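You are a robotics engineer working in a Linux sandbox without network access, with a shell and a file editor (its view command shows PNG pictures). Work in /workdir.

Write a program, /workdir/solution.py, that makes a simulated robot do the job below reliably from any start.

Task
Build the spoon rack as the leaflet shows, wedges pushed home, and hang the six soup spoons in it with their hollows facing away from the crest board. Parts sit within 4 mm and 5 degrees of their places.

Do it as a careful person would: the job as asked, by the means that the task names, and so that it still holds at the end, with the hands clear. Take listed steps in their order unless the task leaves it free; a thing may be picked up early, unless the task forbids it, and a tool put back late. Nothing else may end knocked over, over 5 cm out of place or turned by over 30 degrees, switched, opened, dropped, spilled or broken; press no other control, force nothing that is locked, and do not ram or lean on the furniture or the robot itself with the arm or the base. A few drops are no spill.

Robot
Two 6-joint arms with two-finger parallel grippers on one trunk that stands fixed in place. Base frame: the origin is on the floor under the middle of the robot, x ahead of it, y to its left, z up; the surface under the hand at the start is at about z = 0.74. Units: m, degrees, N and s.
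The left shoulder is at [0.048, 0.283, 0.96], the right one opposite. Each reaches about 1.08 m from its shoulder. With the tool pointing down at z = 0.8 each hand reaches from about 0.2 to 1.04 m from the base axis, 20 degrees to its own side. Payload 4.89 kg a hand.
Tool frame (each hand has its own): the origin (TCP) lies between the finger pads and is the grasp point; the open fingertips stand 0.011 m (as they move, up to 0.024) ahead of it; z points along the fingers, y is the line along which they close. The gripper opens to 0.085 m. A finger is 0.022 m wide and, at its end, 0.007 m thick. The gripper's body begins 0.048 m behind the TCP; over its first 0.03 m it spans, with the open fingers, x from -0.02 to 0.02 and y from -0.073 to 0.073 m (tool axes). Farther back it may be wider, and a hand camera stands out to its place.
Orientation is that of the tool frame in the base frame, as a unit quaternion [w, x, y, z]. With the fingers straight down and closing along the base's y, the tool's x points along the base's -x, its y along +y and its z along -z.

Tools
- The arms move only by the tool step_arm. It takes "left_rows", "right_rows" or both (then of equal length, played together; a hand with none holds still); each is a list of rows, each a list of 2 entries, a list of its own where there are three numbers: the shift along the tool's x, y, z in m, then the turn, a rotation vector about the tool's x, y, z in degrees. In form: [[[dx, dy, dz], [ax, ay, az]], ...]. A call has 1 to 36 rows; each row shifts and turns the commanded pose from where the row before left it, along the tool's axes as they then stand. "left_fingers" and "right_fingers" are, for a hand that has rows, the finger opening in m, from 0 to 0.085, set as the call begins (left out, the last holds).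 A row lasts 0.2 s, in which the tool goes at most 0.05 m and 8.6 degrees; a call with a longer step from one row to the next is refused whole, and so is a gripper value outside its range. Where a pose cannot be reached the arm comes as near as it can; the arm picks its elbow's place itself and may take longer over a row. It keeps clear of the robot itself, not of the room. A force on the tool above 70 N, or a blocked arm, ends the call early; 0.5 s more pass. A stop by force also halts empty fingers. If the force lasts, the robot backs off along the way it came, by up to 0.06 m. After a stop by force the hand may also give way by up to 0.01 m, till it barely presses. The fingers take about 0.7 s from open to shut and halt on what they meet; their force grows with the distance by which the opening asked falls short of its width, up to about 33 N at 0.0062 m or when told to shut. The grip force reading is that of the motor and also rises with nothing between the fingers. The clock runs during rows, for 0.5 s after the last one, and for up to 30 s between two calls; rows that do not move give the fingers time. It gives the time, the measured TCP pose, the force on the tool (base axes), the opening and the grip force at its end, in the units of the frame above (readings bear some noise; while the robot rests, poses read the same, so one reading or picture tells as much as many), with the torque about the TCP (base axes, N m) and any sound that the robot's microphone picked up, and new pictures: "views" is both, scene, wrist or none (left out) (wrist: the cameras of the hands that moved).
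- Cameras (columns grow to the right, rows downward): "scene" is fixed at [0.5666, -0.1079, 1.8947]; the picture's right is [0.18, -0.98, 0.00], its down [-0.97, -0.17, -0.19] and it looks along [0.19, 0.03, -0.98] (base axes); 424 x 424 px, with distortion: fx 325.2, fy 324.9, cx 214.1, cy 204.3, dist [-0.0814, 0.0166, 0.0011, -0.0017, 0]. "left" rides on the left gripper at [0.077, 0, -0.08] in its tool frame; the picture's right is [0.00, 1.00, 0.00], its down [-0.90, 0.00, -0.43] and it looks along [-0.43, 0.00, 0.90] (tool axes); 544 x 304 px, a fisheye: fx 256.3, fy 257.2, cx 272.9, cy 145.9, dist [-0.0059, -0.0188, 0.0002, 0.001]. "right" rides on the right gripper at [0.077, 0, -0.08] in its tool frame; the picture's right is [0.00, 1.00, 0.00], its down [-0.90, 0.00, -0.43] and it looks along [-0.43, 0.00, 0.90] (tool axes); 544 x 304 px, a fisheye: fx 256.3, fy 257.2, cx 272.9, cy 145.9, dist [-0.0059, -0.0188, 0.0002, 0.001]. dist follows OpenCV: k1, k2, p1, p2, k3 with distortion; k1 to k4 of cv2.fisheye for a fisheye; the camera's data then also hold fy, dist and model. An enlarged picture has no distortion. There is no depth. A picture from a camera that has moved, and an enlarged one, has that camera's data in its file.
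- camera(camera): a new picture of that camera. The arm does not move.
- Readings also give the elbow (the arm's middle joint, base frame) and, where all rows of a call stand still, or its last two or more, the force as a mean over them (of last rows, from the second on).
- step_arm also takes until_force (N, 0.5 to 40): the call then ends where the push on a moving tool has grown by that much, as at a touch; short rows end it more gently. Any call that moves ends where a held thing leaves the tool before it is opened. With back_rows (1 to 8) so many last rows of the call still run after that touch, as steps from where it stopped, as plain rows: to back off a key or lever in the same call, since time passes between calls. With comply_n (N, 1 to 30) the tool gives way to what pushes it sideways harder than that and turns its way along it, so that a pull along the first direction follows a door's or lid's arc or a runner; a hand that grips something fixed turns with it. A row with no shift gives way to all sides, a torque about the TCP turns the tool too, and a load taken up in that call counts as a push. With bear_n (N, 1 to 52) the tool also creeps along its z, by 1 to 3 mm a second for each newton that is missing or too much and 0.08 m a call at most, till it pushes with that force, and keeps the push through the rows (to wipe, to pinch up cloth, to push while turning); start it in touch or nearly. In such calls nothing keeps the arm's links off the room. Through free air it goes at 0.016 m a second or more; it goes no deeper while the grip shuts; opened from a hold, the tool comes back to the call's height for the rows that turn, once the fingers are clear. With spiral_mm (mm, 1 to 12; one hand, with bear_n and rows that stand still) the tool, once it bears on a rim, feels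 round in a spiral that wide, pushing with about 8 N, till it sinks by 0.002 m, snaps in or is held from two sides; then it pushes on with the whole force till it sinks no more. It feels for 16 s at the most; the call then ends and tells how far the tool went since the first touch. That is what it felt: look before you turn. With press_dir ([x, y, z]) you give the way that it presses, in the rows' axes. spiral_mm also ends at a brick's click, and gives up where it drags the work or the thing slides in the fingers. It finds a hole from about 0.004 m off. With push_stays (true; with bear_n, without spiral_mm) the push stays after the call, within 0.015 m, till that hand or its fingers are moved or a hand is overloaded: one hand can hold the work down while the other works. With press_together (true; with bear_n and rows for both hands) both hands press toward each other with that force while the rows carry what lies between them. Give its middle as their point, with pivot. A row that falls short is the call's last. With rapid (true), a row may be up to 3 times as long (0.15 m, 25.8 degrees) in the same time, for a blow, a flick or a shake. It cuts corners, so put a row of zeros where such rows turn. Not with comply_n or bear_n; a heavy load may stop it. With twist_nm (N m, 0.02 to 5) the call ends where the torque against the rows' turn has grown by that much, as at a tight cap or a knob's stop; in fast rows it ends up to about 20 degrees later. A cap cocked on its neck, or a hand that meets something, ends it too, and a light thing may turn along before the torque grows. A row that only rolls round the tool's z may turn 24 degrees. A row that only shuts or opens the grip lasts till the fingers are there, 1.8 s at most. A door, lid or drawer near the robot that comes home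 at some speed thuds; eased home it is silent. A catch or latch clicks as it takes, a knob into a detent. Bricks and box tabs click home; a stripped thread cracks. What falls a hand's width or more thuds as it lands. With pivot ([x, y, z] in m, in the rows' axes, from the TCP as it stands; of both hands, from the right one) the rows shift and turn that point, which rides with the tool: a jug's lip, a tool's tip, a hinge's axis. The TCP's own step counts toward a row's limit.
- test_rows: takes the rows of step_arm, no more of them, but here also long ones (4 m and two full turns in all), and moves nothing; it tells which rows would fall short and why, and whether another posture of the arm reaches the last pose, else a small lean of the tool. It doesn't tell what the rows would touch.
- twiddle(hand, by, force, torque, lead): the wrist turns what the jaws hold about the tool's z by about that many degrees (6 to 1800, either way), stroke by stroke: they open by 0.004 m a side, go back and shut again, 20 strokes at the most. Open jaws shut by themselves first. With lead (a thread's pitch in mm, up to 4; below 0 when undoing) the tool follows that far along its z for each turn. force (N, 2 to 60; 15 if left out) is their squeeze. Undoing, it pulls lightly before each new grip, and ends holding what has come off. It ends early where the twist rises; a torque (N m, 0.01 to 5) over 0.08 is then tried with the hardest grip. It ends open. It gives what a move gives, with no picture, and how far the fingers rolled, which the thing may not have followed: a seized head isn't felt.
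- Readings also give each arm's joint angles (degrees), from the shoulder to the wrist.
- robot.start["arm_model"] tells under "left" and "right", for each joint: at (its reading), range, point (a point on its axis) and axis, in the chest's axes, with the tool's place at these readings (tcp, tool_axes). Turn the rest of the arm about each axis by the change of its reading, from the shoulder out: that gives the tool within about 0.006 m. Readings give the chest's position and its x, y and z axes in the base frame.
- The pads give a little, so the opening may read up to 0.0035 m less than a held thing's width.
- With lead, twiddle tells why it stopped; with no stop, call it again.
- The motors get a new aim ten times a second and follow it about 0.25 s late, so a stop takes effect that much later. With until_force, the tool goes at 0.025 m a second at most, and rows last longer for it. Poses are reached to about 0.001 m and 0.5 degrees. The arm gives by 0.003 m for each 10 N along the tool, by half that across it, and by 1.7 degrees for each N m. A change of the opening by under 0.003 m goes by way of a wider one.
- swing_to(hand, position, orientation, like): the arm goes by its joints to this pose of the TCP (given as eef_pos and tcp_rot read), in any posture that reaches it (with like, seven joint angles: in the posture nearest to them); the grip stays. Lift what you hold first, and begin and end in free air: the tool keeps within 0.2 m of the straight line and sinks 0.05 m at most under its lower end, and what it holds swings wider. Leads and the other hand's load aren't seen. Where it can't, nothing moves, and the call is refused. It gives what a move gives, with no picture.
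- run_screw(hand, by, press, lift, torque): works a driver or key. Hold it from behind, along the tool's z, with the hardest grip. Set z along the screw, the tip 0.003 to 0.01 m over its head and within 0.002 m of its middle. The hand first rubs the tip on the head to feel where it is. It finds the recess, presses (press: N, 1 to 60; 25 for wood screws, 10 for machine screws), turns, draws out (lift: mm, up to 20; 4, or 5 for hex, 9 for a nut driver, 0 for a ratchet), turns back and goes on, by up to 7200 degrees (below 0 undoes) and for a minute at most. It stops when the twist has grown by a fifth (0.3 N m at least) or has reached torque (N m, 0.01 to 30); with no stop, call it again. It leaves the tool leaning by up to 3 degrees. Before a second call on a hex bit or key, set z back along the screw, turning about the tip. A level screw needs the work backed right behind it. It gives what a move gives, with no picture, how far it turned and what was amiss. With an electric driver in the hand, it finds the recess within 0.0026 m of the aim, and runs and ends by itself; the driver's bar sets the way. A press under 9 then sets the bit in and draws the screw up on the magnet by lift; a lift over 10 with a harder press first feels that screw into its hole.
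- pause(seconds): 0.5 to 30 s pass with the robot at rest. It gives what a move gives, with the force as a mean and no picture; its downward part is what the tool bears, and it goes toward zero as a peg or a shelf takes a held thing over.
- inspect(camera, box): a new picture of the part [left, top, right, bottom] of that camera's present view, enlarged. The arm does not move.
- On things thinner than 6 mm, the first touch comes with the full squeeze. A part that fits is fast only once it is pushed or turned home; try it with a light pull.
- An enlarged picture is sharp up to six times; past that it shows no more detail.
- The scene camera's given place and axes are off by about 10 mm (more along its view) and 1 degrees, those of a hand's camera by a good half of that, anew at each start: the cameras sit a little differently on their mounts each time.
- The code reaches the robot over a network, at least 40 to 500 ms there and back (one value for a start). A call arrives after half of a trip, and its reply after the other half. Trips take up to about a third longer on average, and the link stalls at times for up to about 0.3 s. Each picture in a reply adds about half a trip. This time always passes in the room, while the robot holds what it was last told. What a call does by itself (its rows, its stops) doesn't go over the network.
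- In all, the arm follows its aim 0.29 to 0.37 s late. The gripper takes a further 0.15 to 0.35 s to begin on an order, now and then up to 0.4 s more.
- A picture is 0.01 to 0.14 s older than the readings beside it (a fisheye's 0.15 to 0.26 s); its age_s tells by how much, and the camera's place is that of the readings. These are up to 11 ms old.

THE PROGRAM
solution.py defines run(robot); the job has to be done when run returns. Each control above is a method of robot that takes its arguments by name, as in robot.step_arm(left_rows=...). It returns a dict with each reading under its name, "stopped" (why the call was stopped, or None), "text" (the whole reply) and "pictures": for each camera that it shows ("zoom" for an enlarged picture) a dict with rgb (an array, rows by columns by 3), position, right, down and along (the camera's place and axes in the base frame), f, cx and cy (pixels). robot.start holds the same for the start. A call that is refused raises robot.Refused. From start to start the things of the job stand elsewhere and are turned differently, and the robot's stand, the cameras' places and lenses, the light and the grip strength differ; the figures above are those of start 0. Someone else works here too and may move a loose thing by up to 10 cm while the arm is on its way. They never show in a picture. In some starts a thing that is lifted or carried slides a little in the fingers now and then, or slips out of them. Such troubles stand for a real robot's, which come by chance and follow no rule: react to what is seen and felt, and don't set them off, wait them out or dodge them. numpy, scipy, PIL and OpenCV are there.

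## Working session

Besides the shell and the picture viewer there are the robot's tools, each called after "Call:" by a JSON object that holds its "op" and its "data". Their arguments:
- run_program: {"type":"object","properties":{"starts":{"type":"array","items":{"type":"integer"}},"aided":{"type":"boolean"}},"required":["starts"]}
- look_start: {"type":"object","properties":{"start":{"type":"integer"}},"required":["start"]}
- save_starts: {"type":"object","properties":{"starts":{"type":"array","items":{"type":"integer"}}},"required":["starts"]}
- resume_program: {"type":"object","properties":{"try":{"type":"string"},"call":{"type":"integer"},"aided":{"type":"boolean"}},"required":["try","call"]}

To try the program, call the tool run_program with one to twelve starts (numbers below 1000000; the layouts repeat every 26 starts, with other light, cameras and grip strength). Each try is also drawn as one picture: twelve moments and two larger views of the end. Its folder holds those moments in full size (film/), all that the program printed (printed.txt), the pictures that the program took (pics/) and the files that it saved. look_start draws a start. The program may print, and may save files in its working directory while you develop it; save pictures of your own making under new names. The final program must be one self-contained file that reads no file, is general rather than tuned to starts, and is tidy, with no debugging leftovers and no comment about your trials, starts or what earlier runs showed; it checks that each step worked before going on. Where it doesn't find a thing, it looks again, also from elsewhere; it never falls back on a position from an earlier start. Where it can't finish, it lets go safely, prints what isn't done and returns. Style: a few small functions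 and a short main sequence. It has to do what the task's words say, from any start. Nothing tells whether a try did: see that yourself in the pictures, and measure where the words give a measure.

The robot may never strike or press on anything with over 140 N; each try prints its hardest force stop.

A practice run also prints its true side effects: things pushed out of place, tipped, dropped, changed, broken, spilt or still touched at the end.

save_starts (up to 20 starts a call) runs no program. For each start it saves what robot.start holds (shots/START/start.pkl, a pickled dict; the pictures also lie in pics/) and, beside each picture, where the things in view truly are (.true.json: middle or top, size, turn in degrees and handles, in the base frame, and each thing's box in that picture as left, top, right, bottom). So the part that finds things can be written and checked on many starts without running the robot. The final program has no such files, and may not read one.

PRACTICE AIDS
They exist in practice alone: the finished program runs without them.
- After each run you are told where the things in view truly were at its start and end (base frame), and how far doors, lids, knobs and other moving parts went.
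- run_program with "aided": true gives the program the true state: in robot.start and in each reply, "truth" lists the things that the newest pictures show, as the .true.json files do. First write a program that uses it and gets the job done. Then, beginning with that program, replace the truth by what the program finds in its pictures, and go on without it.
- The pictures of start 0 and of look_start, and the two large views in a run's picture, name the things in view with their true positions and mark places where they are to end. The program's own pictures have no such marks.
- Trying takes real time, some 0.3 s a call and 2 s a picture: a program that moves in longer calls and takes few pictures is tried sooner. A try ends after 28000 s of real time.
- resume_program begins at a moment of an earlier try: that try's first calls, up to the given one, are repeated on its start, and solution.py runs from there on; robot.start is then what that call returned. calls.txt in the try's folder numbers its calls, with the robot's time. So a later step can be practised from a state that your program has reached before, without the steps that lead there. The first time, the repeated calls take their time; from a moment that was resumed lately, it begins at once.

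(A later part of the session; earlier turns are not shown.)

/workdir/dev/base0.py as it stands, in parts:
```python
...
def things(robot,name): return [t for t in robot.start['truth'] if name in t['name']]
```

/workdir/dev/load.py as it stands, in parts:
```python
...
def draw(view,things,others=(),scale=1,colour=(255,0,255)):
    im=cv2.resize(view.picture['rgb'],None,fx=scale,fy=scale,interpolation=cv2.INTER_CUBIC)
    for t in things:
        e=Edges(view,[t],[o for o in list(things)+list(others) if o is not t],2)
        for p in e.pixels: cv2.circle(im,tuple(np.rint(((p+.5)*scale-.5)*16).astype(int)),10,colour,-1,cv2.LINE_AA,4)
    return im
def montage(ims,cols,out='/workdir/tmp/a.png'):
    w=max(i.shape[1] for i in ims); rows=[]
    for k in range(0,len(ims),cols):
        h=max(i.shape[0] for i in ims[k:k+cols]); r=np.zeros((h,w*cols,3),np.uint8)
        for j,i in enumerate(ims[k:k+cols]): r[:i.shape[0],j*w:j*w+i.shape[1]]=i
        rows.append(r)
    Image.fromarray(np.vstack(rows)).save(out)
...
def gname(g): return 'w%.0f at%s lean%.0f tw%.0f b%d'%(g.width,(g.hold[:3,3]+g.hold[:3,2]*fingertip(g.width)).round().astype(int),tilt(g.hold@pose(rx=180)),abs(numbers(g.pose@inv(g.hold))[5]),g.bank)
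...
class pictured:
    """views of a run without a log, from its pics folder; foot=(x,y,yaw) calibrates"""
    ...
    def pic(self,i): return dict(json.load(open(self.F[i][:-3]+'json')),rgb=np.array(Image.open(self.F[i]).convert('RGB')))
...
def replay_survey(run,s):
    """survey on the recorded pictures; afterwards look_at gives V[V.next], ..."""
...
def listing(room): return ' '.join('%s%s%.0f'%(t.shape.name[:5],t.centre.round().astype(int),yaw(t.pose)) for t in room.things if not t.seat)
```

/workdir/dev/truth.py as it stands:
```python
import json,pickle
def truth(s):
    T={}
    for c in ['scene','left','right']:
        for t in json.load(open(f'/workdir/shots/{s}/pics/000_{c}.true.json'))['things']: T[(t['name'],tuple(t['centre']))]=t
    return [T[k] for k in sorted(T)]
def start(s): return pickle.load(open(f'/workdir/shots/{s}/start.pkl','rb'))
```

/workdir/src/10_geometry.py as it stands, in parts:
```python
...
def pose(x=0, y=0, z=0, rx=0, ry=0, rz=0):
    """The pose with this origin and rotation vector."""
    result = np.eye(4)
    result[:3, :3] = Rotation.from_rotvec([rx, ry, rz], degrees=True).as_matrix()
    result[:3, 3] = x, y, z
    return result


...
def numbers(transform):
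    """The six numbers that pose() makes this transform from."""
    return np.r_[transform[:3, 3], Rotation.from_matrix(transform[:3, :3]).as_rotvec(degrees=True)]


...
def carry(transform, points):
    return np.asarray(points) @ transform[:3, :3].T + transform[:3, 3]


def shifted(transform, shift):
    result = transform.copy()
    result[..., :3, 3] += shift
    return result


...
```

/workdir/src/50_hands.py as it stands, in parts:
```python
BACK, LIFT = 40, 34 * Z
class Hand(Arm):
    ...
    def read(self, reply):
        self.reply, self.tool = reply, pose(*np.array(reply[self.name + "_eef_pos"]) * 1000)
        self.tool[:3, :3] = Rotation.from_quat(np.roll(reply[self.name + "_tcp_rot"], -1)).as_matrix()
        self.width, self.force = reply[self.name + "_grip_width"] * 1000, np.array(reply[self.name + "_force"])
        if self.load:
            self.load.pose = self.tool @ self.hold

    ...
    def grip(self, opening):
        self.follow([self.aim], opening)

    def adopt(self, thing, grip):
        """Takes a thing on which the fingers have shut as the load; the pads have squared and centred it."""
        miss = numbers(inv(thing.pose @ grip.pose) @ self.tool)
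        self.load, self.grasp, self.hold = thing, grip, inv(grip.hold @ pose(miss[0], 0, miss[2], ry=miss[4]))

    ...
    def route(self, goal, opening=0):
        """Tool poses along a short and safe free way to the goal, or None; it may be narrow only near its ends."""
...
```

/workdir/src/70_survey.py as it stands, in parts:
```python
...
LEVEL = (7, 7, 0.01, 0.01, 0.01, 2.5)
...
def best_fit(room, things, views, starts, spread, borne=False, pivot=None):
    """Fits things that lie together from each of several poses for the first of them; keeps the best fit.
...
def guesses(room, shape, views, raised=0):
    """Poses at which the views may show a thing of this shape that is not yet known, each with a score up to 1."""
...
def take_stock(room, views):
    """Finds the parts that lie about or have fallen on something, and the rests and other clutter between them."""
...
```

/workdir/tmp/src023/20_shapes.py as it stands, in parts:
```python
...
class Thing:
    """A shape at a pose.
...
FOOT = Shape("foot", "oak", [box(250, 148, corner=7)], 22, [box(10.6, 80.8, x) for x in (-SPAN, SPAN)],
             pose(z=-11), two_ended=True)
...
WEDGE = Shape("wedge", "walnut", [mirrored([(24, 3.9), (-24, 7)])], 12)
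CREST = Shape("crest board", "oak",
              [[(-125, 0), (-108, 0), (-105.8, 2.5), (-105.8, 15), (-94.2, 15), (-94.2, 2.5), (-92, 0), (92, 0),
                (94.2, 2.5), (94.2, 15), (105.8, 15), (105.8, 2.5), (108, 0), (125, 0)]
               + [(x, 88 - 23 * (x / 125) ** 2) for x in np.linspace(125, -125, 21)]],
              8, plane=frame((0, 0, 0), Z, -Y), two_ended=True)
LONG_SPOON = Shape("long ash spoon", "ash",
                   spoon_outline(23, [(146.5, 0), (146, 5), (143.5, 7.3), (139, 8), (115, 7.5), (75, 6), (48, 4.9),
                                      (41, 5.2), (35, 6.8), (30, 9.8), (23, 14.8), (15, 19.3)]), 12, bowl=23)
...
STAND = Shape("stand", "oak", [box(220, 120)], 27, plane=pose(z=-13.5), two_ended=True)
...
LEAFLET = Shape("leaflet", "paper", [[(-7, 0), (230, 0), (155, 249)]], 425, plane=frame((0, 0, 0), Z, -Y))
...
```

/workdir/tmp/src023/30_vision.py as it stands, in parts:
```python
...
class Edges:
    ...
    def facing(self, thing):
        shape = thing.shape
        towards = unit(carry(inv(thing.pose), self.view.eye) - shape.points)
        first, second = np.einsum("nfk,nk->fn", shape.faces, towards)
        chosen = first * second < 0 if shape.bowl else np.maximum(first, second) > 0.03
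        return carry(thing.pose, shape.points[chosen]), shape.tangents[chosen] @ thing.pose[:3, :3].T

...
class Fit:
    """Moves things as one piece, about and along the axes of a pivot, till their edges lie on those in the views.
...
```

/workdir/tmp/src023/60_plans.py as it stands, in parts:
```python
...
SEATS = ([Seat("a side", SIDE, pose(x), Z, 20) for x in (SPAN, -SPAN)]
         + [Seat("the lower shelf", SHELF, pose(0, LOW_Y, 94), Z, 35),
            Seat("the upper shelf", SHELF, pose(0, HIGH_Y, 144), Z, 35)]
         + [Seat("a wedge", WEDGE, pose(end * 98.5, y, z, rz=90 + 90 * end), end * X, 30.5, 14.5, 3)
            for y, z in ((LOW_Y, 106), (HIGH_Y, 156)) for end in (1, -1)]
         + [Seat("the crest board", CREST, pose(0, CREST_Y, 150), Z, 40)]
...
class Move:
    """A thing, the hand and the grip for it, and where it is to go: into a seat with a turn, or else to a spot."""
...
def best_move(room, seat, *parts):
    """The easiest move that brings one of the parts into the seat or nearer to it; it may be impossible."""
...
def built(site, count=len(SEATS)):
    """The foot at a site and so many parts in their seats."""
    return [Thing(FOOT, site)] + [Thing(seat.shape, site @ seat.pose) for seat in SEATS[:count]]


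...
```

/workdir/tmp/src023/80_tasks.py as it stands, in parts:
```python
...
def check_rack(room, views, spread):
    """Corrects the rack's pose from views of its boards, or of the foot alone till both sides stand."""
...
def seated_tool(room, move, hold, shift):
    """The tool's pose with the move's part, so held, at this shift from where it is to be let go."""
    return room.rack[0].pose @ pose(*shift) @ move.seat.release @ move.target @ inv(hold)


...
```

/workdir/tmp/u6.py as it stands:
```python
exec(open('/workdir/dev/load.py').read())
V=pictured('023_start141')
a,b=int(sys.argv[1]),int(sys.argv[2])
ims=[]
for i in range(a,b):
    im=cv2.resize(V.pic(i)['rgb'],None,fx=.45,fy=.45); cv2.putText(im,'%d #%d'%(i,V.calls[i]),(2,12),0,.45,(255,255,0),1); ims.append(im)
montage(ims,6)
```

View /workdir/tmp/a.png

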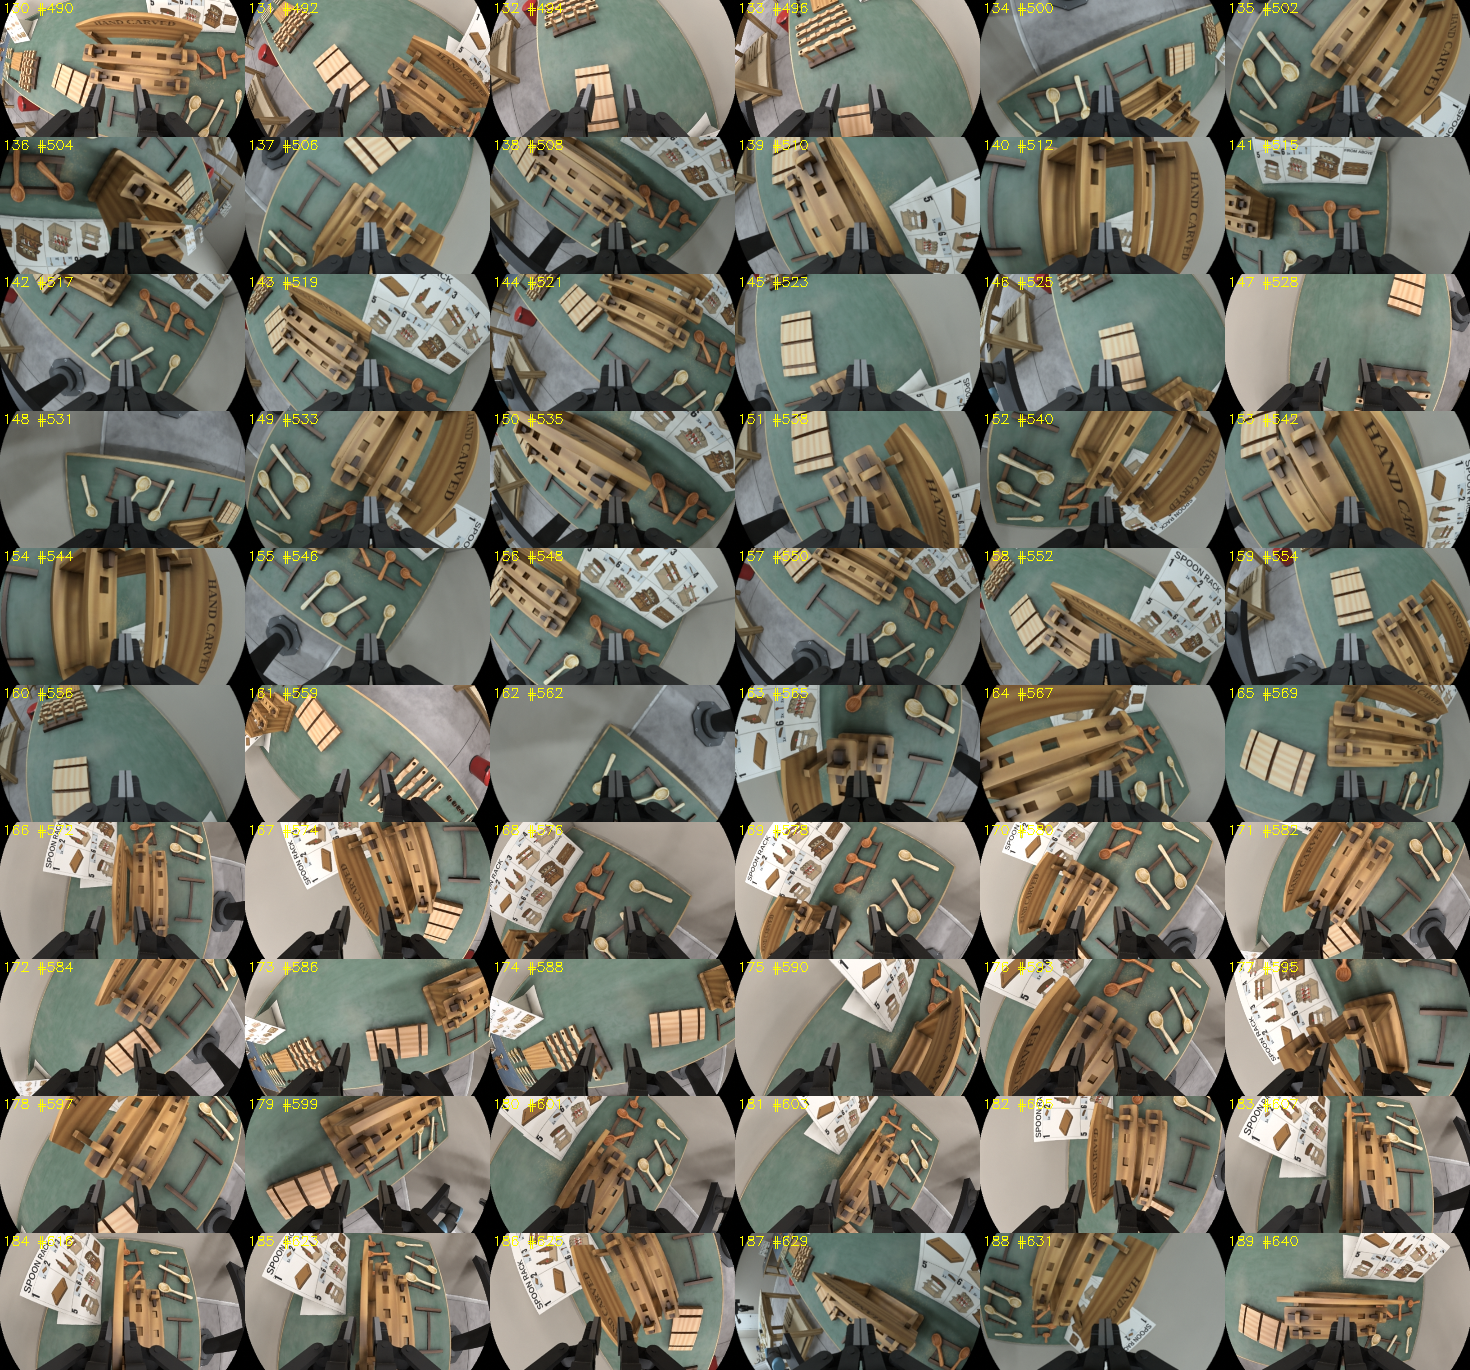

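```bash
cd /workdir; export OMP_NUM_THREADS=1 OPENBLAS_NUM_THREADS=1
cat > tmp/u7.py <<'E'
exec(open('/workdir/dev/load.py').read())
V=pictured('023_start141')
ims=[]
for i in list(range(119,127))+list(range(182,190)):
    im=cv2.resize(V.pic(i)['rgb'],None,fx=.7,fy=.7); cv2.putText(im,'%d #%d'%(i,V.calls[i]),(2,12),0,.45,(255,255,0),1); ims.append(im)
montage(ims,4)
E
python tmp/u7.py; sed -n 455,486p runs/023_start141/calls.txt | tr '\n' ';' | sed 's/ s step_arm//g'; echo;  sed -n 605,642p runs/023_start141/calls.txt | tr '\n' ';' | sed 's/ s step_arm//g'; grep -n -A32 "^def regrip" tmp/src021/80_tasks.py
```

```text
455 1193.2;456 1194.3;457 1197.8;458 1198.9;459 1202.7;460 1203.8;461 1208.1;462 1209.2;463 1211.3;464 1212.4;465 1214.6;466 1215.7;467 1217.8;468 1218.9;469 1221.4;470 1222.5;471 1224.5;472 1225.5;473 1229.9;474 1232.8;475 1233.9;476 1238.1;477 1239.9;478 1241.0;479 1256.5;480 1257.6;481 1261.9;482 1263.0;483 1267.8;484 1268.9;485 1273.3;486 1274.4;
605 1616.7;606 1621.6;607 1622.7;608 1628.6;609 1633.1;610 1635.4;611 1636.5;612 1637.6;613 1639.1;614 1645.2;615 1646.7;616 1648.4;617 1652.0;618 1653.1;619 1655.8;620 1656.8;621 1660.7;622 1661.8;623 1667.8;624 1672.7;625 1673.8;626 1679.7;627 1684.2;628 1686.5;629 1687.6;630 1688.7;631 1689.8;632 1691.2;633 1697.6;634 1699.1;635 1700.7;636 1709.1;637 1711.6;638 1712.7;639 1715.7;640 1716.8;641 1722.8;642 1723.9;183:def regrip(room, move):
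184-    """Stands a side on the foot beside its slot, or the crest board in the forks, and grips it anew.
185-
186-    That undoes any sliding in the fingers, which is hard to measure on a board that is seen edge on.
187-    """
188-    hand, thing, seat, grip = move.hand, move.thing, move.seat, move.grip
189-    aside, heights = (-0.12 * seat.pose[:3, 3], (20,)) if seat.shape is SIDE else (0 * X, (0, 15, 40))
190-    hand.shift(LIFT, 6)
191-    hand.hold = inv(grip.hold) @ pose(z=-45)
192-    above = seated_tool(room, move, hand.hold, aside + (seat.depth + 10) * Z)
193-    hand.go(above)
194-    hand.settle(above, 1)
195-    hand.shift(-(seat.depth + 63 - heights[0]) * Z, 2.5, until_force=2.5)
196-    hand.load, along = None, abs(seat.shape.plane[:3, 0])
197-    hand.grip(grip.width + 5)
198-    starts = [room.rack[0].pose @ pose(*aside + height * Z) @ seat.pose @ move.target for height in heights]
199-    view = hand.look()
200-    check_rack(room, [view], 4)
201-    best_fit(room, [thing], [view], starts, np.r_[(0.7 + 7 * along) * (1, 1, 0.01), along + 0.01])
202-    hand.settle(thing.pose @ grip.pose, 1)
203-    hand.grip(0)
204-    if abs(hand.width - grip.width) > 4:
205-        hand.release(grip.opening)
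206-        raise Trouble(f"the fingers lost the {thing.shape.name}")
207-    hand.adopt(thing, grip)
208-    hand.shift(Z * (12 if seat.shape is SIDE else 3), 4)
209-
210-
211-def feel_in(room, move):
212-    """Carries the load to its seat and feels for the opening; tells whether it went in."""
213-    hand, seat = move.hand, move.seat
214-    stage = seated_tool(room, move, hand.hold, seat.stage)
215-    if seat.shape in LOOSE:
```

View /workdir/tmp/a.png

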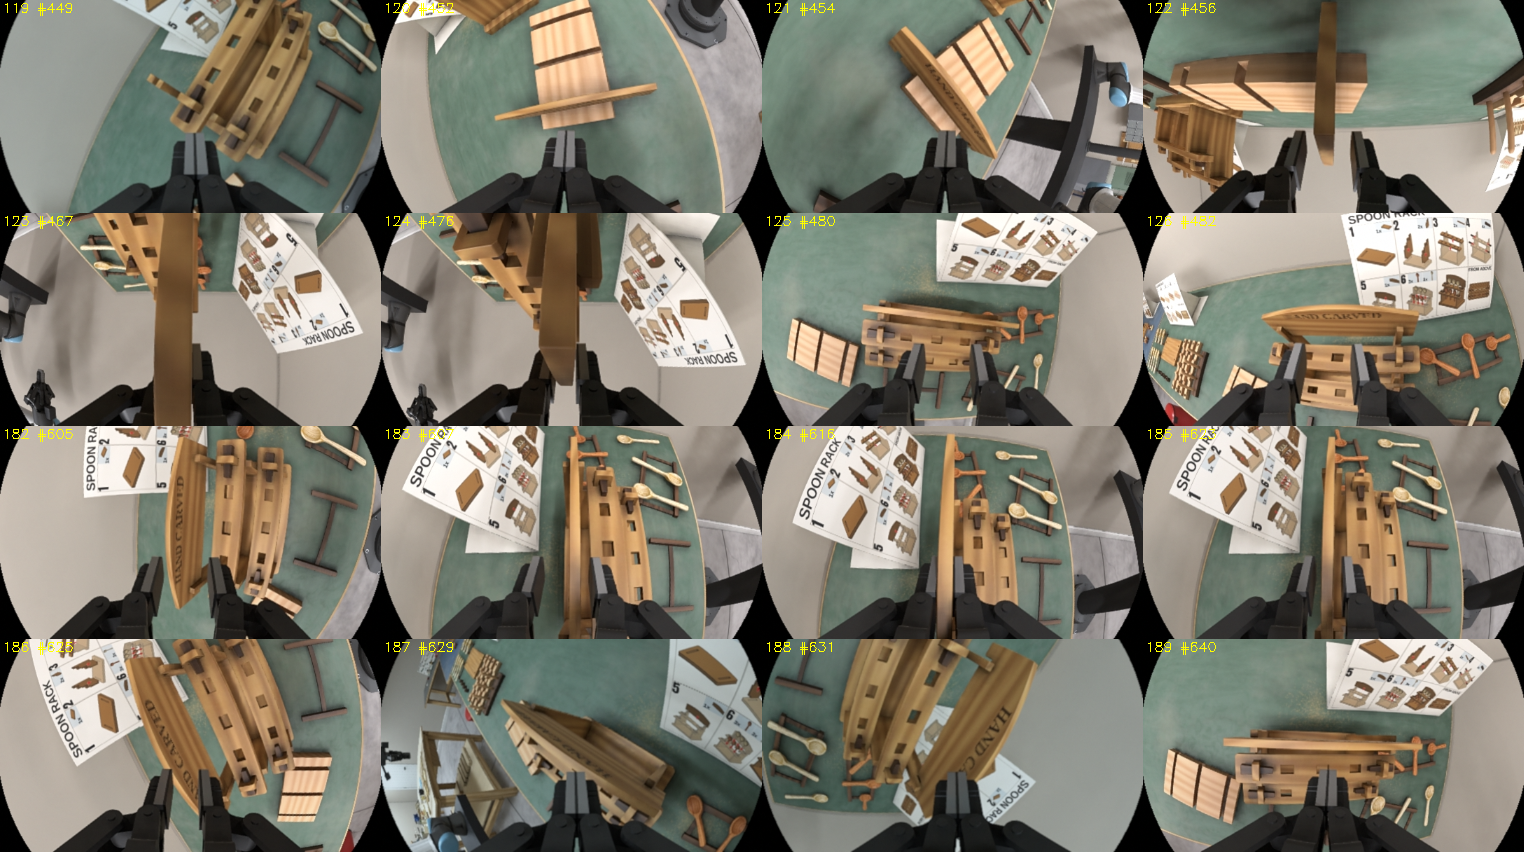

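```bash
cd /workdir; export OMP_NUM_THREADS=1 OPENBLAS_NUM_THREADS=1
cat > tmp/u8.py <<'E'
exec(open('/workdir/dev/load.py').read())
room,V=replay_survey('023_start141',141); print(listing(room)); print([(h.name,h.lens.error) for h in room.hands])
room.things=[t for t in room.things if t.shape in (STAND,LEAFLET)]
g=guesses(room,FOOT,V[127:134])[:3]; print([(s,numbers(w)) for s,w in g])
site=facing(room,room.rack[0].pose); print(numbers(site))
B=built(site,8)
for t,seat in zip(B[1:],SEATS): t.seat=seat
room.things=B+room.things; room.rack=B
f=best_fit(room,B,[V[125],V[126],V[130]],[site@pose(x,y,rz=a) for x in(-30,0,30) for y in (0,-40,-80) for a in (-8,0,8)]+[facing(room,w) for s,w in g],LEVEL); print(f.support,numbers(B[0].pose))
pickle.dump((B[0].pose,[(h.name,h.lens.error) for h in room.hands]),open('/workdir/tmp/s141.pkl','wb'))
ims=[]
for idx in ([125,126],[139,140],[153,154],[166,167],[181,182],[186,187]):
    views=[V[i] for i in idx]; check_rack(room,views,4); site=B[0].pose
    c=Thing(CREST,site@SEATS[8].pose); room.things.append(c)
    f=best_fit(room,[c],views,[site@pose(x,0,h)@SEATS[8].pose for h in (0,15) for x in (-8,0,8)],(4,1,4,2,3,1)); room.things.remove(c)
    print(idx,numbers(site)[[0,1,5]],round(f.support,2),round(f.seen),numbers(inv(site@SEATS[8].pose)@c.pose))
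    ims.append(draw(views[1],[c],B))
for i in (123,124,183,184,185): print(i,V[i].hand,numbers(inv(site@SEATS[8].pose)@V[i].tool))
montage(ims,2)
E
python tmp/u8.py
```

```text
foot[859 -27 751]88 stand[774 250 753]-102 side[776 249 852]-102 side[759 171 852]-102 crest[790 328 791]-12 leafl[1157 -252  865]9 shelf[732 -28 760]89 shelf[658 -26 760]89 long [ 732 -485  751]-168 long [ 702 -329  761]-25 long [ 709 -226  761]167 short[ 916 -357  760]-169 short[ 954 -473  752]-77 short[ 904 -260  755]-122 spoon[ 915 -356  743]102 rest'[ 915 -356  747]102 spoon[ 695 -302  743]77 rest'[ 695 -302  747]77 wedge[993 227 746]-81 wedge[681 438 746]-177 wedge[618 295 747]-113 wedge[649 222 746]102
[('left', array([ 4.32, -2.38, -0.52,  0.2 , -0.1 , -0.58, -0.22])), ('right', array([-1.88, -2.85,  7.75, -0.42, -0.05,  0.45, -0.05]))]
[(np.float32(0.30562472), array([845.38, -44.15, 762.  ,   0.  ,   0.  ,  91.5 ])), (np.float32(0.2967469), array([847.08, -78.17, 762.  ,   0.  ,   0.  ,  91.5 ])), (np.float32(0.28857875), array([845.54, -26.15, 762.  ,   0.  ,   0.  ,  91.5 ]))]
[858.86 -27.07 762.    -0.    -0.   -91.59]
0.7096068981012285 [858.33 -41.63 762.     0.    -0.   -89.92]
[125, 126] [858.03 -41.37 -90.  ] 0.93 373 [ 0.22  1.44 -1.28  0.38 -0.04 -0.  ]Traceback (most recent call last):
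  File "/workdir/tmp/u8.py", line 13, in <module>
    views=[V[i] for i in idx]; check_rack(room,views,4); site=B[0].pose
                               ~~~~~~~~~~^^^^^^^^^^^^^^
  File "/workdir/src/80_tasks.py", line 148, in check_rack
    raise Trouble("the rack is not where it was")
Trouble: the rack is not where it was
```

View /workdir/tmp/a.png

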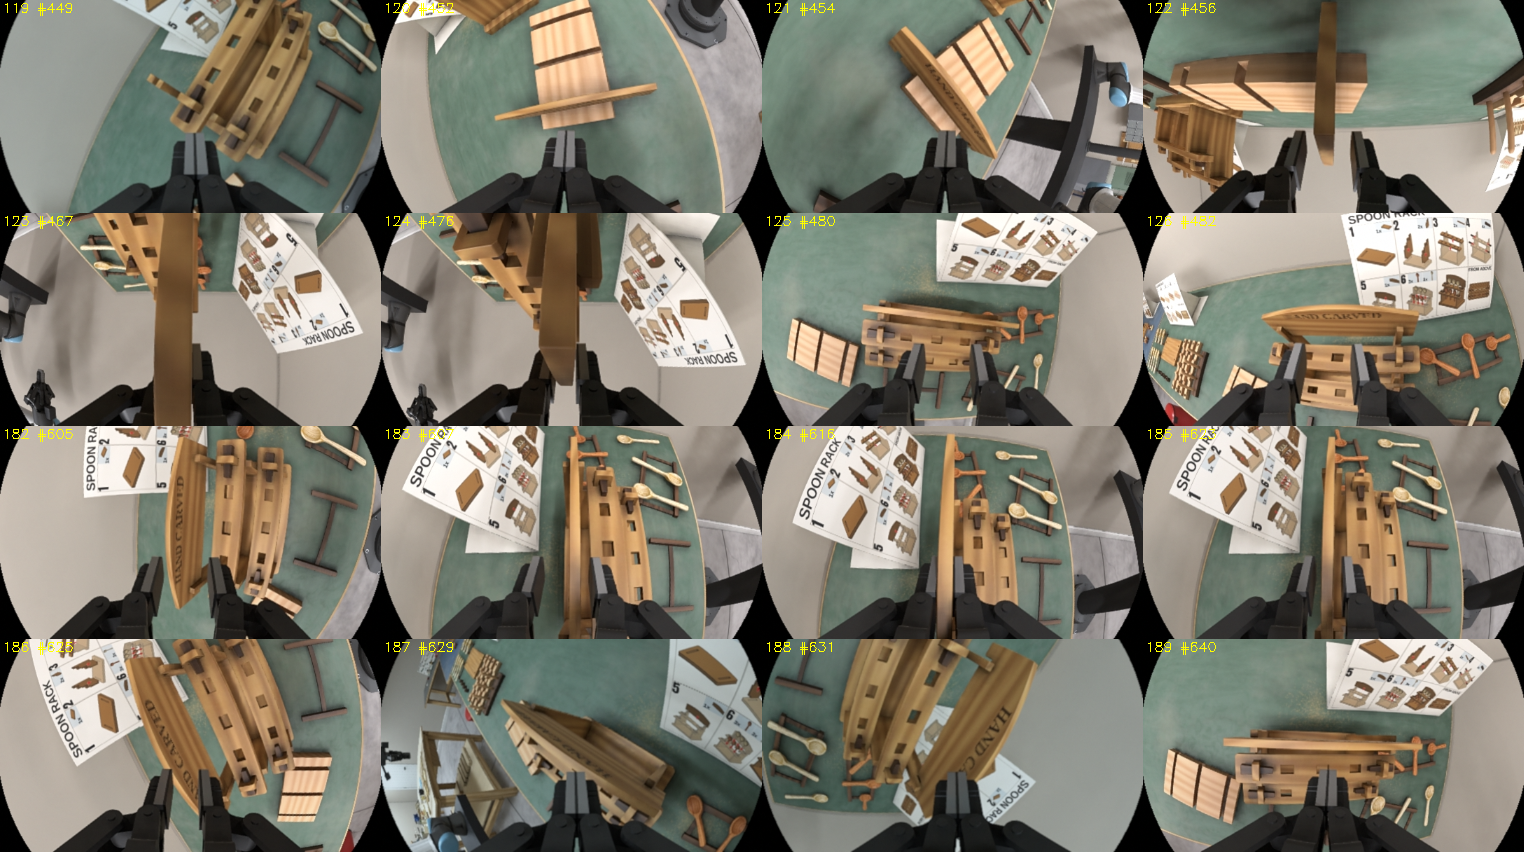

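```bash
cd /workdir; export OMP_NUM_THREADS=1 OPENBLAS_NUM_THREADS=1
sed -i 's/check_rack(room,views,4); site/print("rack",Fit(B,views,LEVEL).support); site/' tmp/u8.py; python tmp/u8.py | tail -17
```

```text
rack 0.7162878760653624
[125, 126] [858.12 -41.38 -89.97] 0.93 373 [ 0.25  1.36 -1.28  0.39 -0.03 -0.03]
rack 0.4899816950738335
[139, 140] [868.97 -26.   -84.61] 0.81 197 [-0.97  3.78 -0.78  3.44  0.04 -0.28]
rack 0.5708127974730828
[153, 154] [868.93 -25.91 -84.47] 0.85 249 [ 0.78  1.17 -0.69  0.32  0.27  0.45]
rack 0.7391023021039758
[166, 167] [870.22 -25.54 -84.47] 0.83 467 [-0.32  0.61 -0.49  0.66 -0.05 -0.04]
rack 0.7438126475039982
[181, 182] [869.94 -25.57 -84.47] 0.88 368 [-0.21  1.03 -0.66  0.6   0.08  0.  ]
rack 0.6431135490113464
[186, 187] [869.74 -25.83 -84.56] 0.75 431 [-2.74  0.07 14.91 -0.01 -0.09  0.12]
123 left [-28.59  -7.44 122.36   5.93 129.79  -2.78]
124 left [-29.69  -8.61  78.11   5.93 129.92  -2.73]
183 left [ -58.11    6.62   93.97 -163.11    0.79  -75.92]
184 left [-29.5    0.37 140.62 162.79   0.32  76.2 ]
185 left [ -60.2     0.12  107.27 -162.55    0.07  -76.43]
```

View /workdir/tmp/a.png

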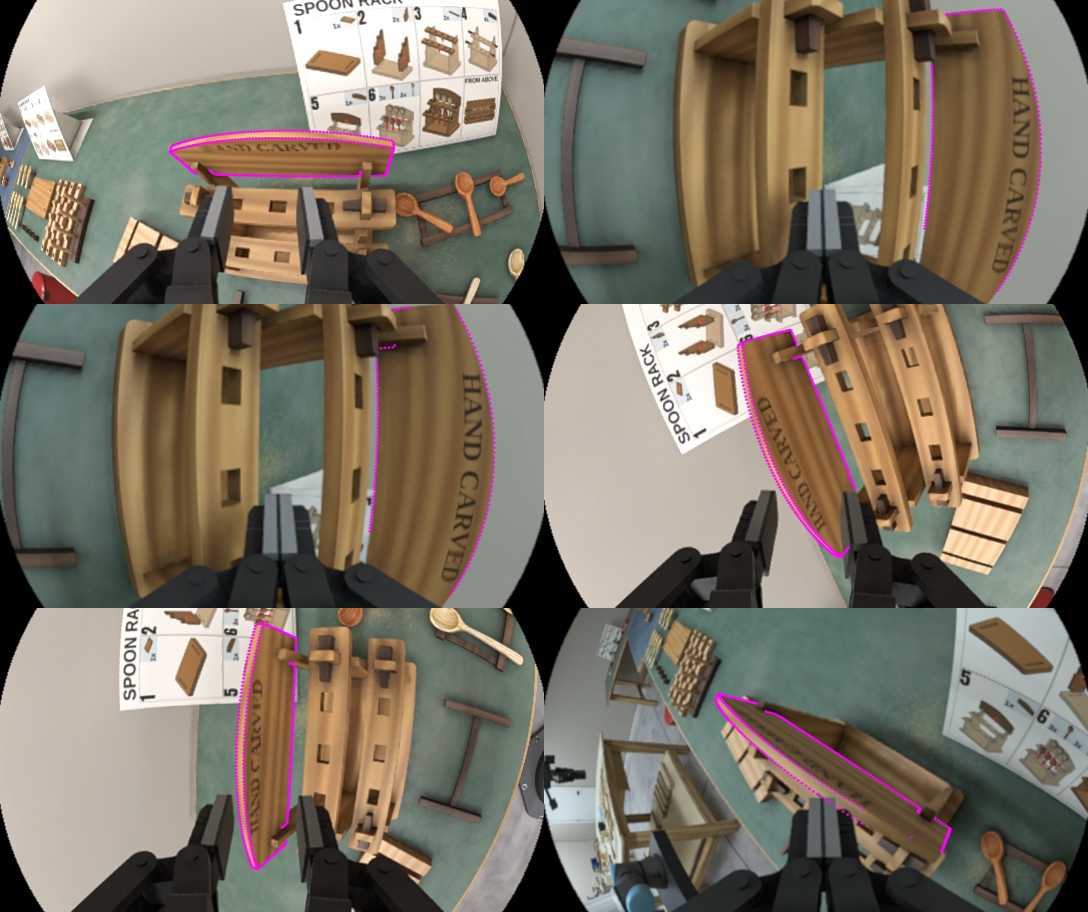

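```bash
cd /workdir; export OMP_NUM_THREADS=1 OPENBLAS_NUM_THREADS=1
ls runs/023_start133/pics | grep -c png
sed -i "s/023_start141/'+sys.argv[3]+'/; s/range(a,b)/range(a,b,int((sys.argv[4:]+[1])[0]))/" tmp/u6.py; python tmp/u6.py 125 185 023_start133
grep -h -B1 "left the" runs/02[01]*/log.txt runs/01[789]*/log.txt | grep -v "^--" | cut -c1-150 | head -70
```

```text
254
     r #452 t1612 n1 open 0.0  at [847.   34.6 763.5] err [-0.8  0.7 -0.6] 0.2 F [ 0.1  0.5 -0.1] w44.1   
     r #453 t1615 n6   at [846.2  35.3 796.7] err [0. 0. 0.] 0.0 F [0.3 0.7 0.7] w0.0 stopped in row 6 (right hand): the held thing left the tool; the
     r #513 t1856 n1 open 0.0  at [802.2 103.8 765. ] err [ 0.6 -0.3  0.4] 0.2 F [ 0.2 -0.8  0.7] w43.9   
     r #514 t1859 n6   at [803.4 104.3 799.6] err [0. 0. 0.] 0.0 F [-0.5 -0.9 -0.6] w0.1 stopped in row 6 (right hand): the held thing left the tool; 
== review  #477 cpu316
     l #478 t1487 n20   at [703.  186.  799.7] err [0. 0. 0.] 0.0 F [-0.7 -1.  -0.2] w0.0 stopped in row 1 (left hand): the held thing left the tool; 
!! TROUBLE the left arm was stopped: stopped in row 1 (left hand): the held thing left the tool; the commanded pose is now the measured one
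== review  #101 cpu180
     r #102 t329 n7   at [ 848.3 -164.4  993.4] err [0. 0. 0.] 0.0 F [-0.1  1.   2.5] w19.6 stopped in row 4 (right hand): the held thing left the too
!! TROUBLE the right arm was stopped: stopped in row 4 (right hand): the held thing left the tool; the commanded pose is now the measured one
```

View /workdir/tmp/a.png

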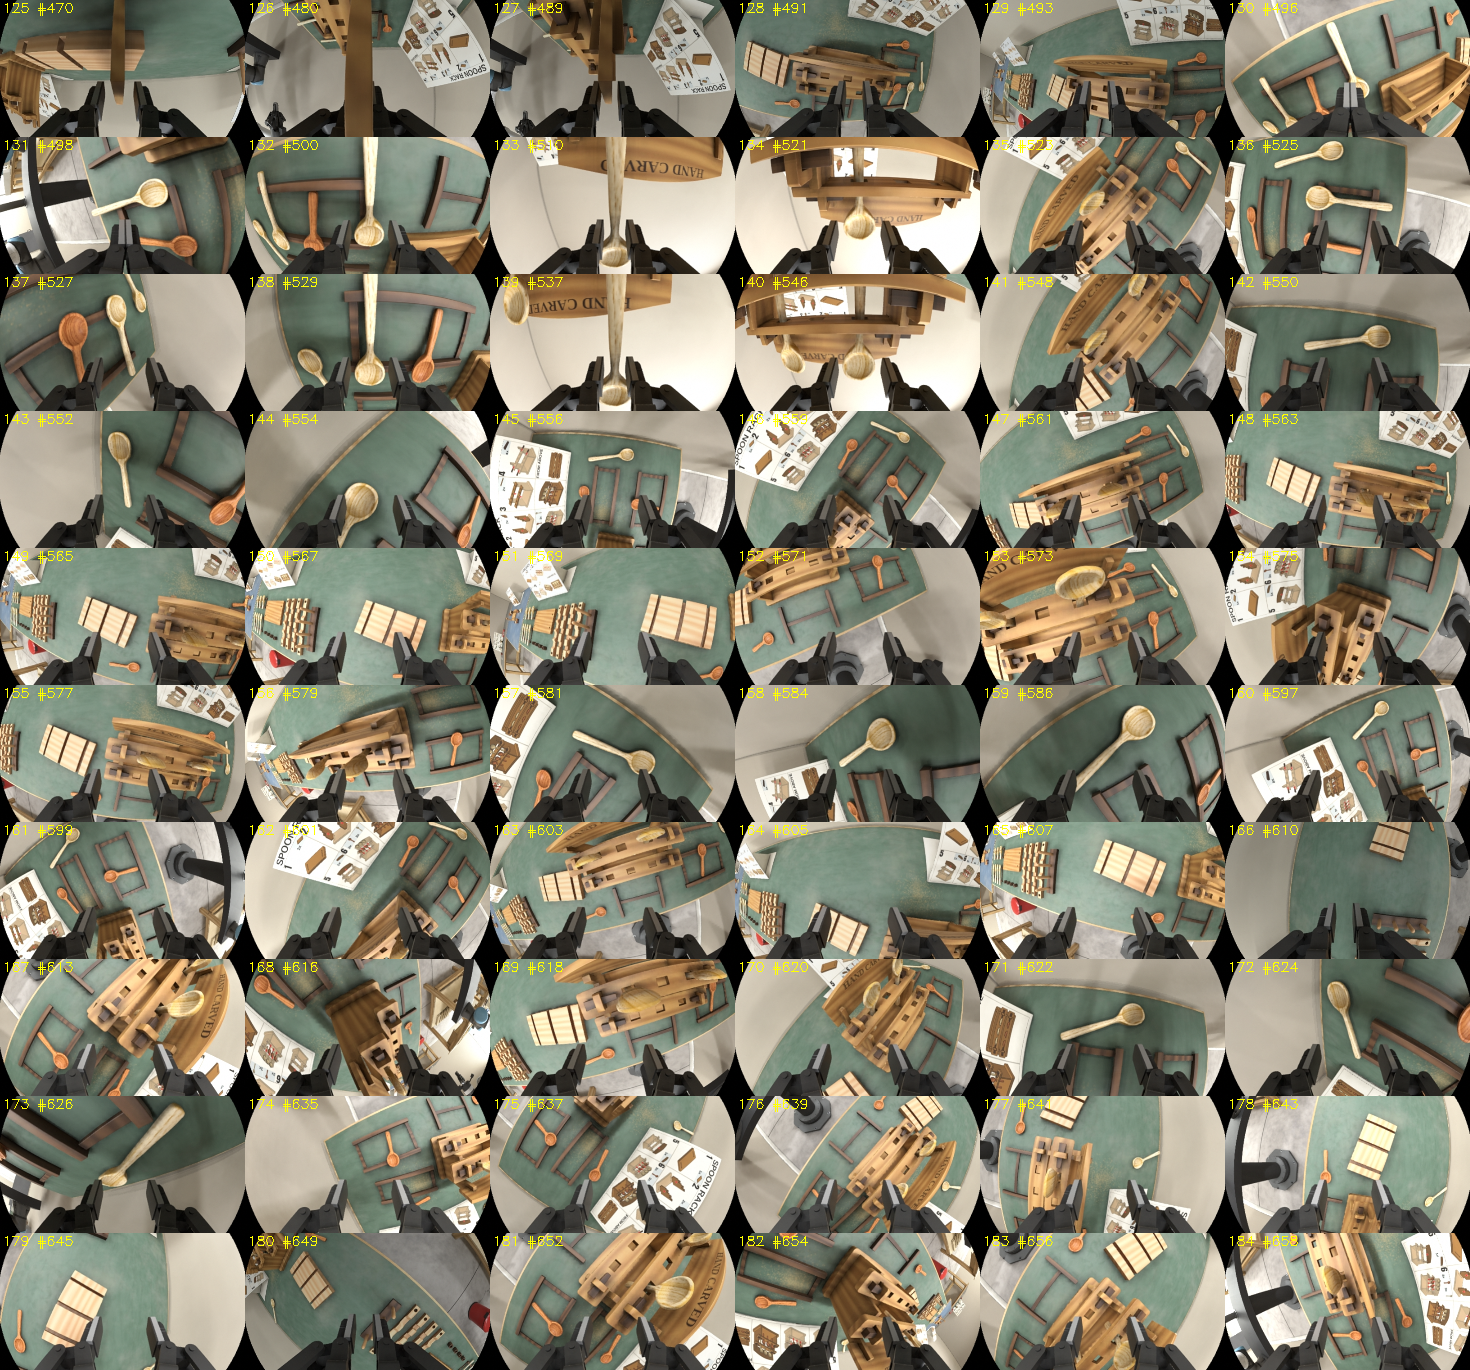

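```bash
cd /workdir; export OMP_NUM_THREADS=1 OPENBLAS_NUM_THREADS=1
sed -n 624,636p runs/023_start133/calls.txt | tr '\n' ';' | sed 's/ s step_arm//g'; echo
cat > tmp/u9.py <<'E'
exec(open('/workdir/dev/load.py').read())
_look=look_at
room,V=replay_survey('023_start133',133); print(numbers(room.bench),listing(room))
room.things=[t for t in room.things if t.shape in (STAND,LEAFLET)]; room.stock=room.things[:1]
site=facing(room,room.rack[0].pose)
B=built(site,11)
for t,seat in zip(B[1:],SEATS): t.seat=seat
room.things=B+room.things; room.rack=B
g=guesses(room,FOOT,V[160:167])[:3]
f=best_fit(room,B,[V[163],V[162],V[170]],[pose(x,y)@site@pose(rz=a) for x in(-60,-30,0) for y in (0,-40,40) for a in (-8,0,8)]+[facing(room,w) for s,w in g],LEVEL); print(f.support,numbers(B[0].pose))
fill_gaps=lambda *a:0
take_stock(room,V[160:173]); print(listing(room))
t=[t for t in room.things if t.shape is LONG_SPOON and not t.seat][0]
m=best_move(room,SEATS[11],t); print(m.cost,m.seat,m.hand.name,gname(m.grip),numbers(m.target),numbers(t.pose@m.grip.pose@pose(z=-40)),numbers(V[173].tool))
h=m.hand; h.aim=h.tool=t.pose@m.grip.hold; h.width=m.grip.width; h.adopt(t,m.grip); h.aim=h.tool=shifted(h.aim,LIFT)
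P=h.route(shifted(m.target@inv(h.hold),LIFT) if not m.seat else seated_tool(room,m,h.hold,m.seat.stage))
print(np.array([carry(p@h.hold,t.shape.centre) for p in P[::2]]).round().astype(int).tolist())
E
python tmp/u9.py
```

```text
624 1768.2;625 1769.3;626 1773.3;627 1774.5;628 1782.2;629 1783.4;630 1792.6;631 1797.6;632 1798.8;633 1806.4;634 1807.6;635 1815.6;636 1819.0;
[ 584.81 -568.08  740.      0.      0.     -0.5 ] foot[844 -26 751]91 stand[832 247 753]-105 side[834 246 852]-105 side[814 169 852]-105 crest[853 324 791]-15 leafl[1157 -282  865]1 shelf[714 -51 760]86 shelf[628 -44 760]97 long [ 815 -505  750]15 long [ 708 -418  761]180 long [ 677 -232  760]180 short[ 729 -325  756]170 short[ 902 -198  747]-171 short[ 958 -312  750]99 spoon[ 889 -340  743]90 rest'[ 889 -340  747]90 spoon[ 713 -341  743]90 rest'[ 713 -341  747]90 wedge[712 422 746]-176 wedge[1066   81  746]-111 wedge[620 264 744]112 wedge[716 156 746]95
0.6999631275094931 [828.9  -65.12 762.    -0.    -0.01 -93.85]
foot[829 -65 751]-94 stand[832 247 753]-105 leafl[1157 -282  865]1 long [ 883 -492  747]26 short[ 958 -312  748]99 short[ 728 -321  758]169 short[671 153 751]93 spoon[ 889 -340  743]90 rest'[ 889 -340  747]90 spoon[ 713 -340  743]90 rest'[ 713 -340  747]90
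8.51127147492945 None right w18 at[70  0 -1] lean24 tw25 b0 [ 708.36  403.01  746.     -0.     -0.   -117.29] [ 907.8  -468.68  804.21  150.19   71.63  -32.47] [ 886.36 -478.12  797.91  145.07   69.6   -41.99]
[[872, -490, 781], [879, -490, 785], [885, -491, 788], [890, -491, 792], [895, -491, 797], [900, -491, 801], [904, -491, 805], [908, -491, 810], [912, -490, 814], [915, -490, 819], [917, -489, 823], [919, -488, 828], [920, -486, 833], [921, -485, 838], [921, -483, 843], [920, -481, 848], [919, -479, 853], [923, -471, 858], [929, -459, 864], [934, -448, 870], [939, -436, 876], [946, -420, 884], [957, -391, 899], [973, -337, 927], [985, -269, 962], [988, -228, 984], [989, -190, 1003], [987, -149, 1025], [981, -98, 1053], [964, -24, 1094], [937, 53, 1138], [907, 121, 1111], [873, 181, 1050], [830, 235, 989], [779, 284, 929], [721, 324, 869], [690, 344, 803]]
```

```bash
cd /workdir; export OMP_NUM_THREADS=1 OPENBLAS_NUM_THREADS=1
cat >> tmp/u9.py <<'E'
_M=Move.__init__
def _init(self,room,thing,costs,targets,seat=None):
    _M(self,room,thing,costs,targets,seat)
    if len(targets)>10:
        c=costs.min((1,2)); d=norm(targets[:,:3,3]-thing.pose[:3,3],axis=1)
        for lo in range(0,1000,100):
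            k=np.flatnonzero((d>=lo)&(d<lo+100))
            if len(k): j=k[c[k].argmin()]; print(lo,len(k),round(c[j],1),numbers(targets[j])[[0,1,5]].round())
Move.__init__=_init
h.load=None; h.aim=h.tool=h.rest
best_move(room,SEATS[11],t)
E
python tmp/u9.py | tail -11
cat > tmp/u10.py <<'E'
import glob,re,numpy as np
D=[]
for f in sorted(glob.glob('/workdir/runs/02[01]*/log.txt')+glob.glob('/workdir/runs/019*/log.txt')):
    last=None
    for l in open(f):
        if l.startswith(' - locate'): last=[float(x) for x in re.findall(r'-?\d+\.?\d*',l.split('[')[1].split(']')[0])]
        if l.startswith(' - grasp') and 'to [' in l and 'foot' not in l:
            t=[float(x) for x in re.findall(r'-?\d+\.?\d*',l.split('to [')[1].split(']')[0])]; D.append((l.split()[2],int(np.hypot(t[0]-last[0],t[1]-last[1]))))
for n in set(d[0] for d in D): print(n,sorted(d[1] for d in D if d[0]==n))
E
python tmp/u10.py
```

```text
0.6999631275094931 [828.9  -65.12 762.    -0.    -0.01 -93.85]
foot[829 -65 751]-94 stand[832 247 753]-105 leafl[1157 -282  865]1 long [ 883 -492  747]26 short[ 958 -312  748]99 short[ 728 -321  758]169 short[671 153 751]93 spoon[ 889 -340  743]90 rest'[ 889 -340  747]90 spoon[ 713 -340  743]90 rest'[ 713 -340  747]90
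8.51127147492945 None right w18 at[70  0 -1] lean24 tw25 b0 [ 708.36  403.01  746.     -0.     -0.   -117.29] [ 907.8  -468.68  804.21  150.19   71.63  -32.47] [ 886.36 -478.12  797.91  145.07   69.6   -41.99]
[[872, -490, 781], [879, -490, 785], [885, -491, 788], [890, -491, 792], [895, -491, 797], [900, -491, 801], [904, -491, 805], [908, -491, 810], [912, -490, 814], [915, -490, 819], [917, -489, 823], [919, -488, 828], [920, -486, 833], [921, -485, 838], [921, -483, 843], [920, -481, 848], [919, -479, 853], [923, -471, 858], [929, -459, 864], [934, -448, 870], [939, -436, 876], [946, -420, 884], [957, -391, 899], [973, -337, 927], [985, -269, 962], [988, -228, 984], [989, -190, 1003], [987, -149, 1025], [981, -98, 1053], [964, -24, 1094], [937, 53, 1138], [907, 121, 1111], [873, 181, 1050], [830, 235, 989], [779, 284, 929], [721, 324, 869], [690, 344, 803]]
300 2 inf [ 972. -148.   86.]
400 17 inf [986. -99.  59.]
500 43 inf [991. -23. -88.]
600 92 inf [1003.  115.  115.]
700 71 inf [1005.  217. -126.]
800 120 8.6 [ 740.  366. -129.]
900 240 8.5 [ 708.  403. -117.]
wedge [52, 56, 60, 61, 61, 64, 65, 68, 70, 72, 72, 77, 79, 79, 80, 81, 82, 85, 86, 88, 88, 88, 89, 92, 92, 93, 95, 98, 102, 103, 105, 106, 107, 107, 110, 115, 124, 125, 129, 133, 133, 137, 138, 165, 170, 171, 176, 195, 199, 208, 209, 228, 228, 232, 232, 240, 243, 243, 254, 254, 258, 276, 286, 313, 319, 335, 377, 383, 420, 486]
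long [356, 359, 478, 505, 509, 522, 522, 522, 525, 554, 577, 595, 620, 624, 630, 635, 645, 675, 704, 740, 745, 750, 773, 817, 838, 847, 873, 883, 927]
short [109, 121, 125, 128, 134, 145, 149, 150, 157, 157, 170, 186, 188, 210, 212, 220, 225, 312, 325, 365, 373, 388, 392, 396, 396, 403, 404, 407, 411, 416, 417, 418, 422, 427, 438, 451, 461, 468, 471, 474, 476, 476, 479, 483, 486, 487, 493, 494, 495, 496, 498, 502, 517, 563, 574, 583, 607, 615, 619, 624, 625, 627, 627, 628, 630, 633, 639, 646, 651, 658, 675, 675, 676, 676, 698, 714, 767, 820]
```

```bash
cd /workdir; export OMP_NUM_THREADS=1 OPENBLAS_NUM_THREADS=1
cat > tmp/u11.py <<'E'
exec(open('/workdir/dev/load.py').read())
V=pictured('023_start141'); site,errs=pickle.load(open('/workdir/tmp/s141.pkl','rb'))
for n,e in errs: V.lenses[n].error=e
for i in range(123,141):
    out=[]
    for s in (site,pose(869,-26,762,rz=-84.5)):
        B=[t for t in built(s,9) if t.shape is not WEDGE]; f=Fit(B,[V[i]],np.array(LEVEL)/5); out.append('%.2f/%d'%(f.support,f.seen))
    print(i,V.calls[i],V[i].hand,out,numbers(inv(site)@V[i].tool).round(),carry(inv(site),V[i].eye).round())
E
python tmp/u11.py;  sed -n 486,514p runs/023_start141/calls.txt | tr '\n' ';' | sed 's/ s step_arm//g'
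```

```text
123 467 left ['0.58/425', '0.18/356'] [-49.  57. 272.  -0. 130.   0.] [-161.   61.  262.]
124 476 left ['0.63/370', '0.24/171'] [-50.  56. 228.  -0. 130.   0.] [-162.   60.  218.]
125 480 left ['0.75/614', '0.33/664'] [ -43.   23.  361. -108. -130.  -43.] [-75.  60. 462.]
126 482 left ['0.79/673', '0.26/747'] [ 44. -51. 322. -90. -88. -32.] [ 78. -69. 427.]
127 484 left ['0.77/713', '0.35/730'] [ 275.  -79.  277. -128.  -91.  -56.] [264. -64. 388.]
128 486 left ['0.83/862', '0.37/911'] [ 128.  -21.  287. -108. -130.  -43.] [ 95.  17. 388.]
129 488 left ['0.74/1126', '0.34/1172'] [   7.  -75.  286.  -68. -148.  -38.] [-40. -58. 387.]
130 490 left ['0.75/1130', '0.32/1249'] [  12.  -72.  280.  -99. -103.  -17.] [ 42. -51. 386.]
131 492 left ['0.75/879', '0.34/967'] [-119.  -76.  276.  -65. -122.  -16.] [-108.  -60.  387.]
132 494 left ['0.00/0', '0.58/24'] [-260.  -51.  276.  -26. -135.  -14.] [-263.  -50.  388.]
133 496 left ['0.00/0', '0.00/0'] [-396.  -12.  277.  -31. -134.   -2.] [-394.    7.  388.]
134 500 right ['0.62/522', '0.27/499'] [ 130. -261.  254.   90. -132.   -5.] [ 130. -322.  339.]
135 502 right ['0.76/893', '0.22/885'] [ 126.  -17.  208.   54. -151.  -13.] [ 97. -70. 293.]
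136 504 right ['0.56/1029', '0.24/1106'] [175. -19. 187. 142. -78. -41.] [248. -85. 225.]
137 506 right ['0.53/669', '0.23/696'] [ -70.  -60.  230.   53. -152.  -13.] [-100. -113.  315.]
138 508 right ['0.69/852', '0.27/785'] [ 101.   21.  283.  -77. -154.   -2.] [ 62.  75. 364.]
139 510 right ['0.23/696', '0.34/644'] [   6.   50.  213.  -31. -151.   -9.] [-29.  61. 311.]
140 512 right ['0.23/1069', '0.65/1097'] [   2.  -56.  142.   21. -144.  -64.] [ -35. -133.  202.]
486 1274.4;487 1278.6;488 1279.7;489 1284.2;490 1285.3;491 1289.2;492 1290.3;493 1292.4;494 1293.5;495 1295.6;496 1296.7;497 1298.8;498 1299.8;499 1301.9;500 1303.0;501 1305.2;502 1306.3;503 1310.8;504 1312.9;505 1314.0;506 1316.9;507 1319.0;508 1320.1;509 1348.6;510 1349.7;511 1353.8;512 1354.9;513 1359.8;514 1360.9;
```

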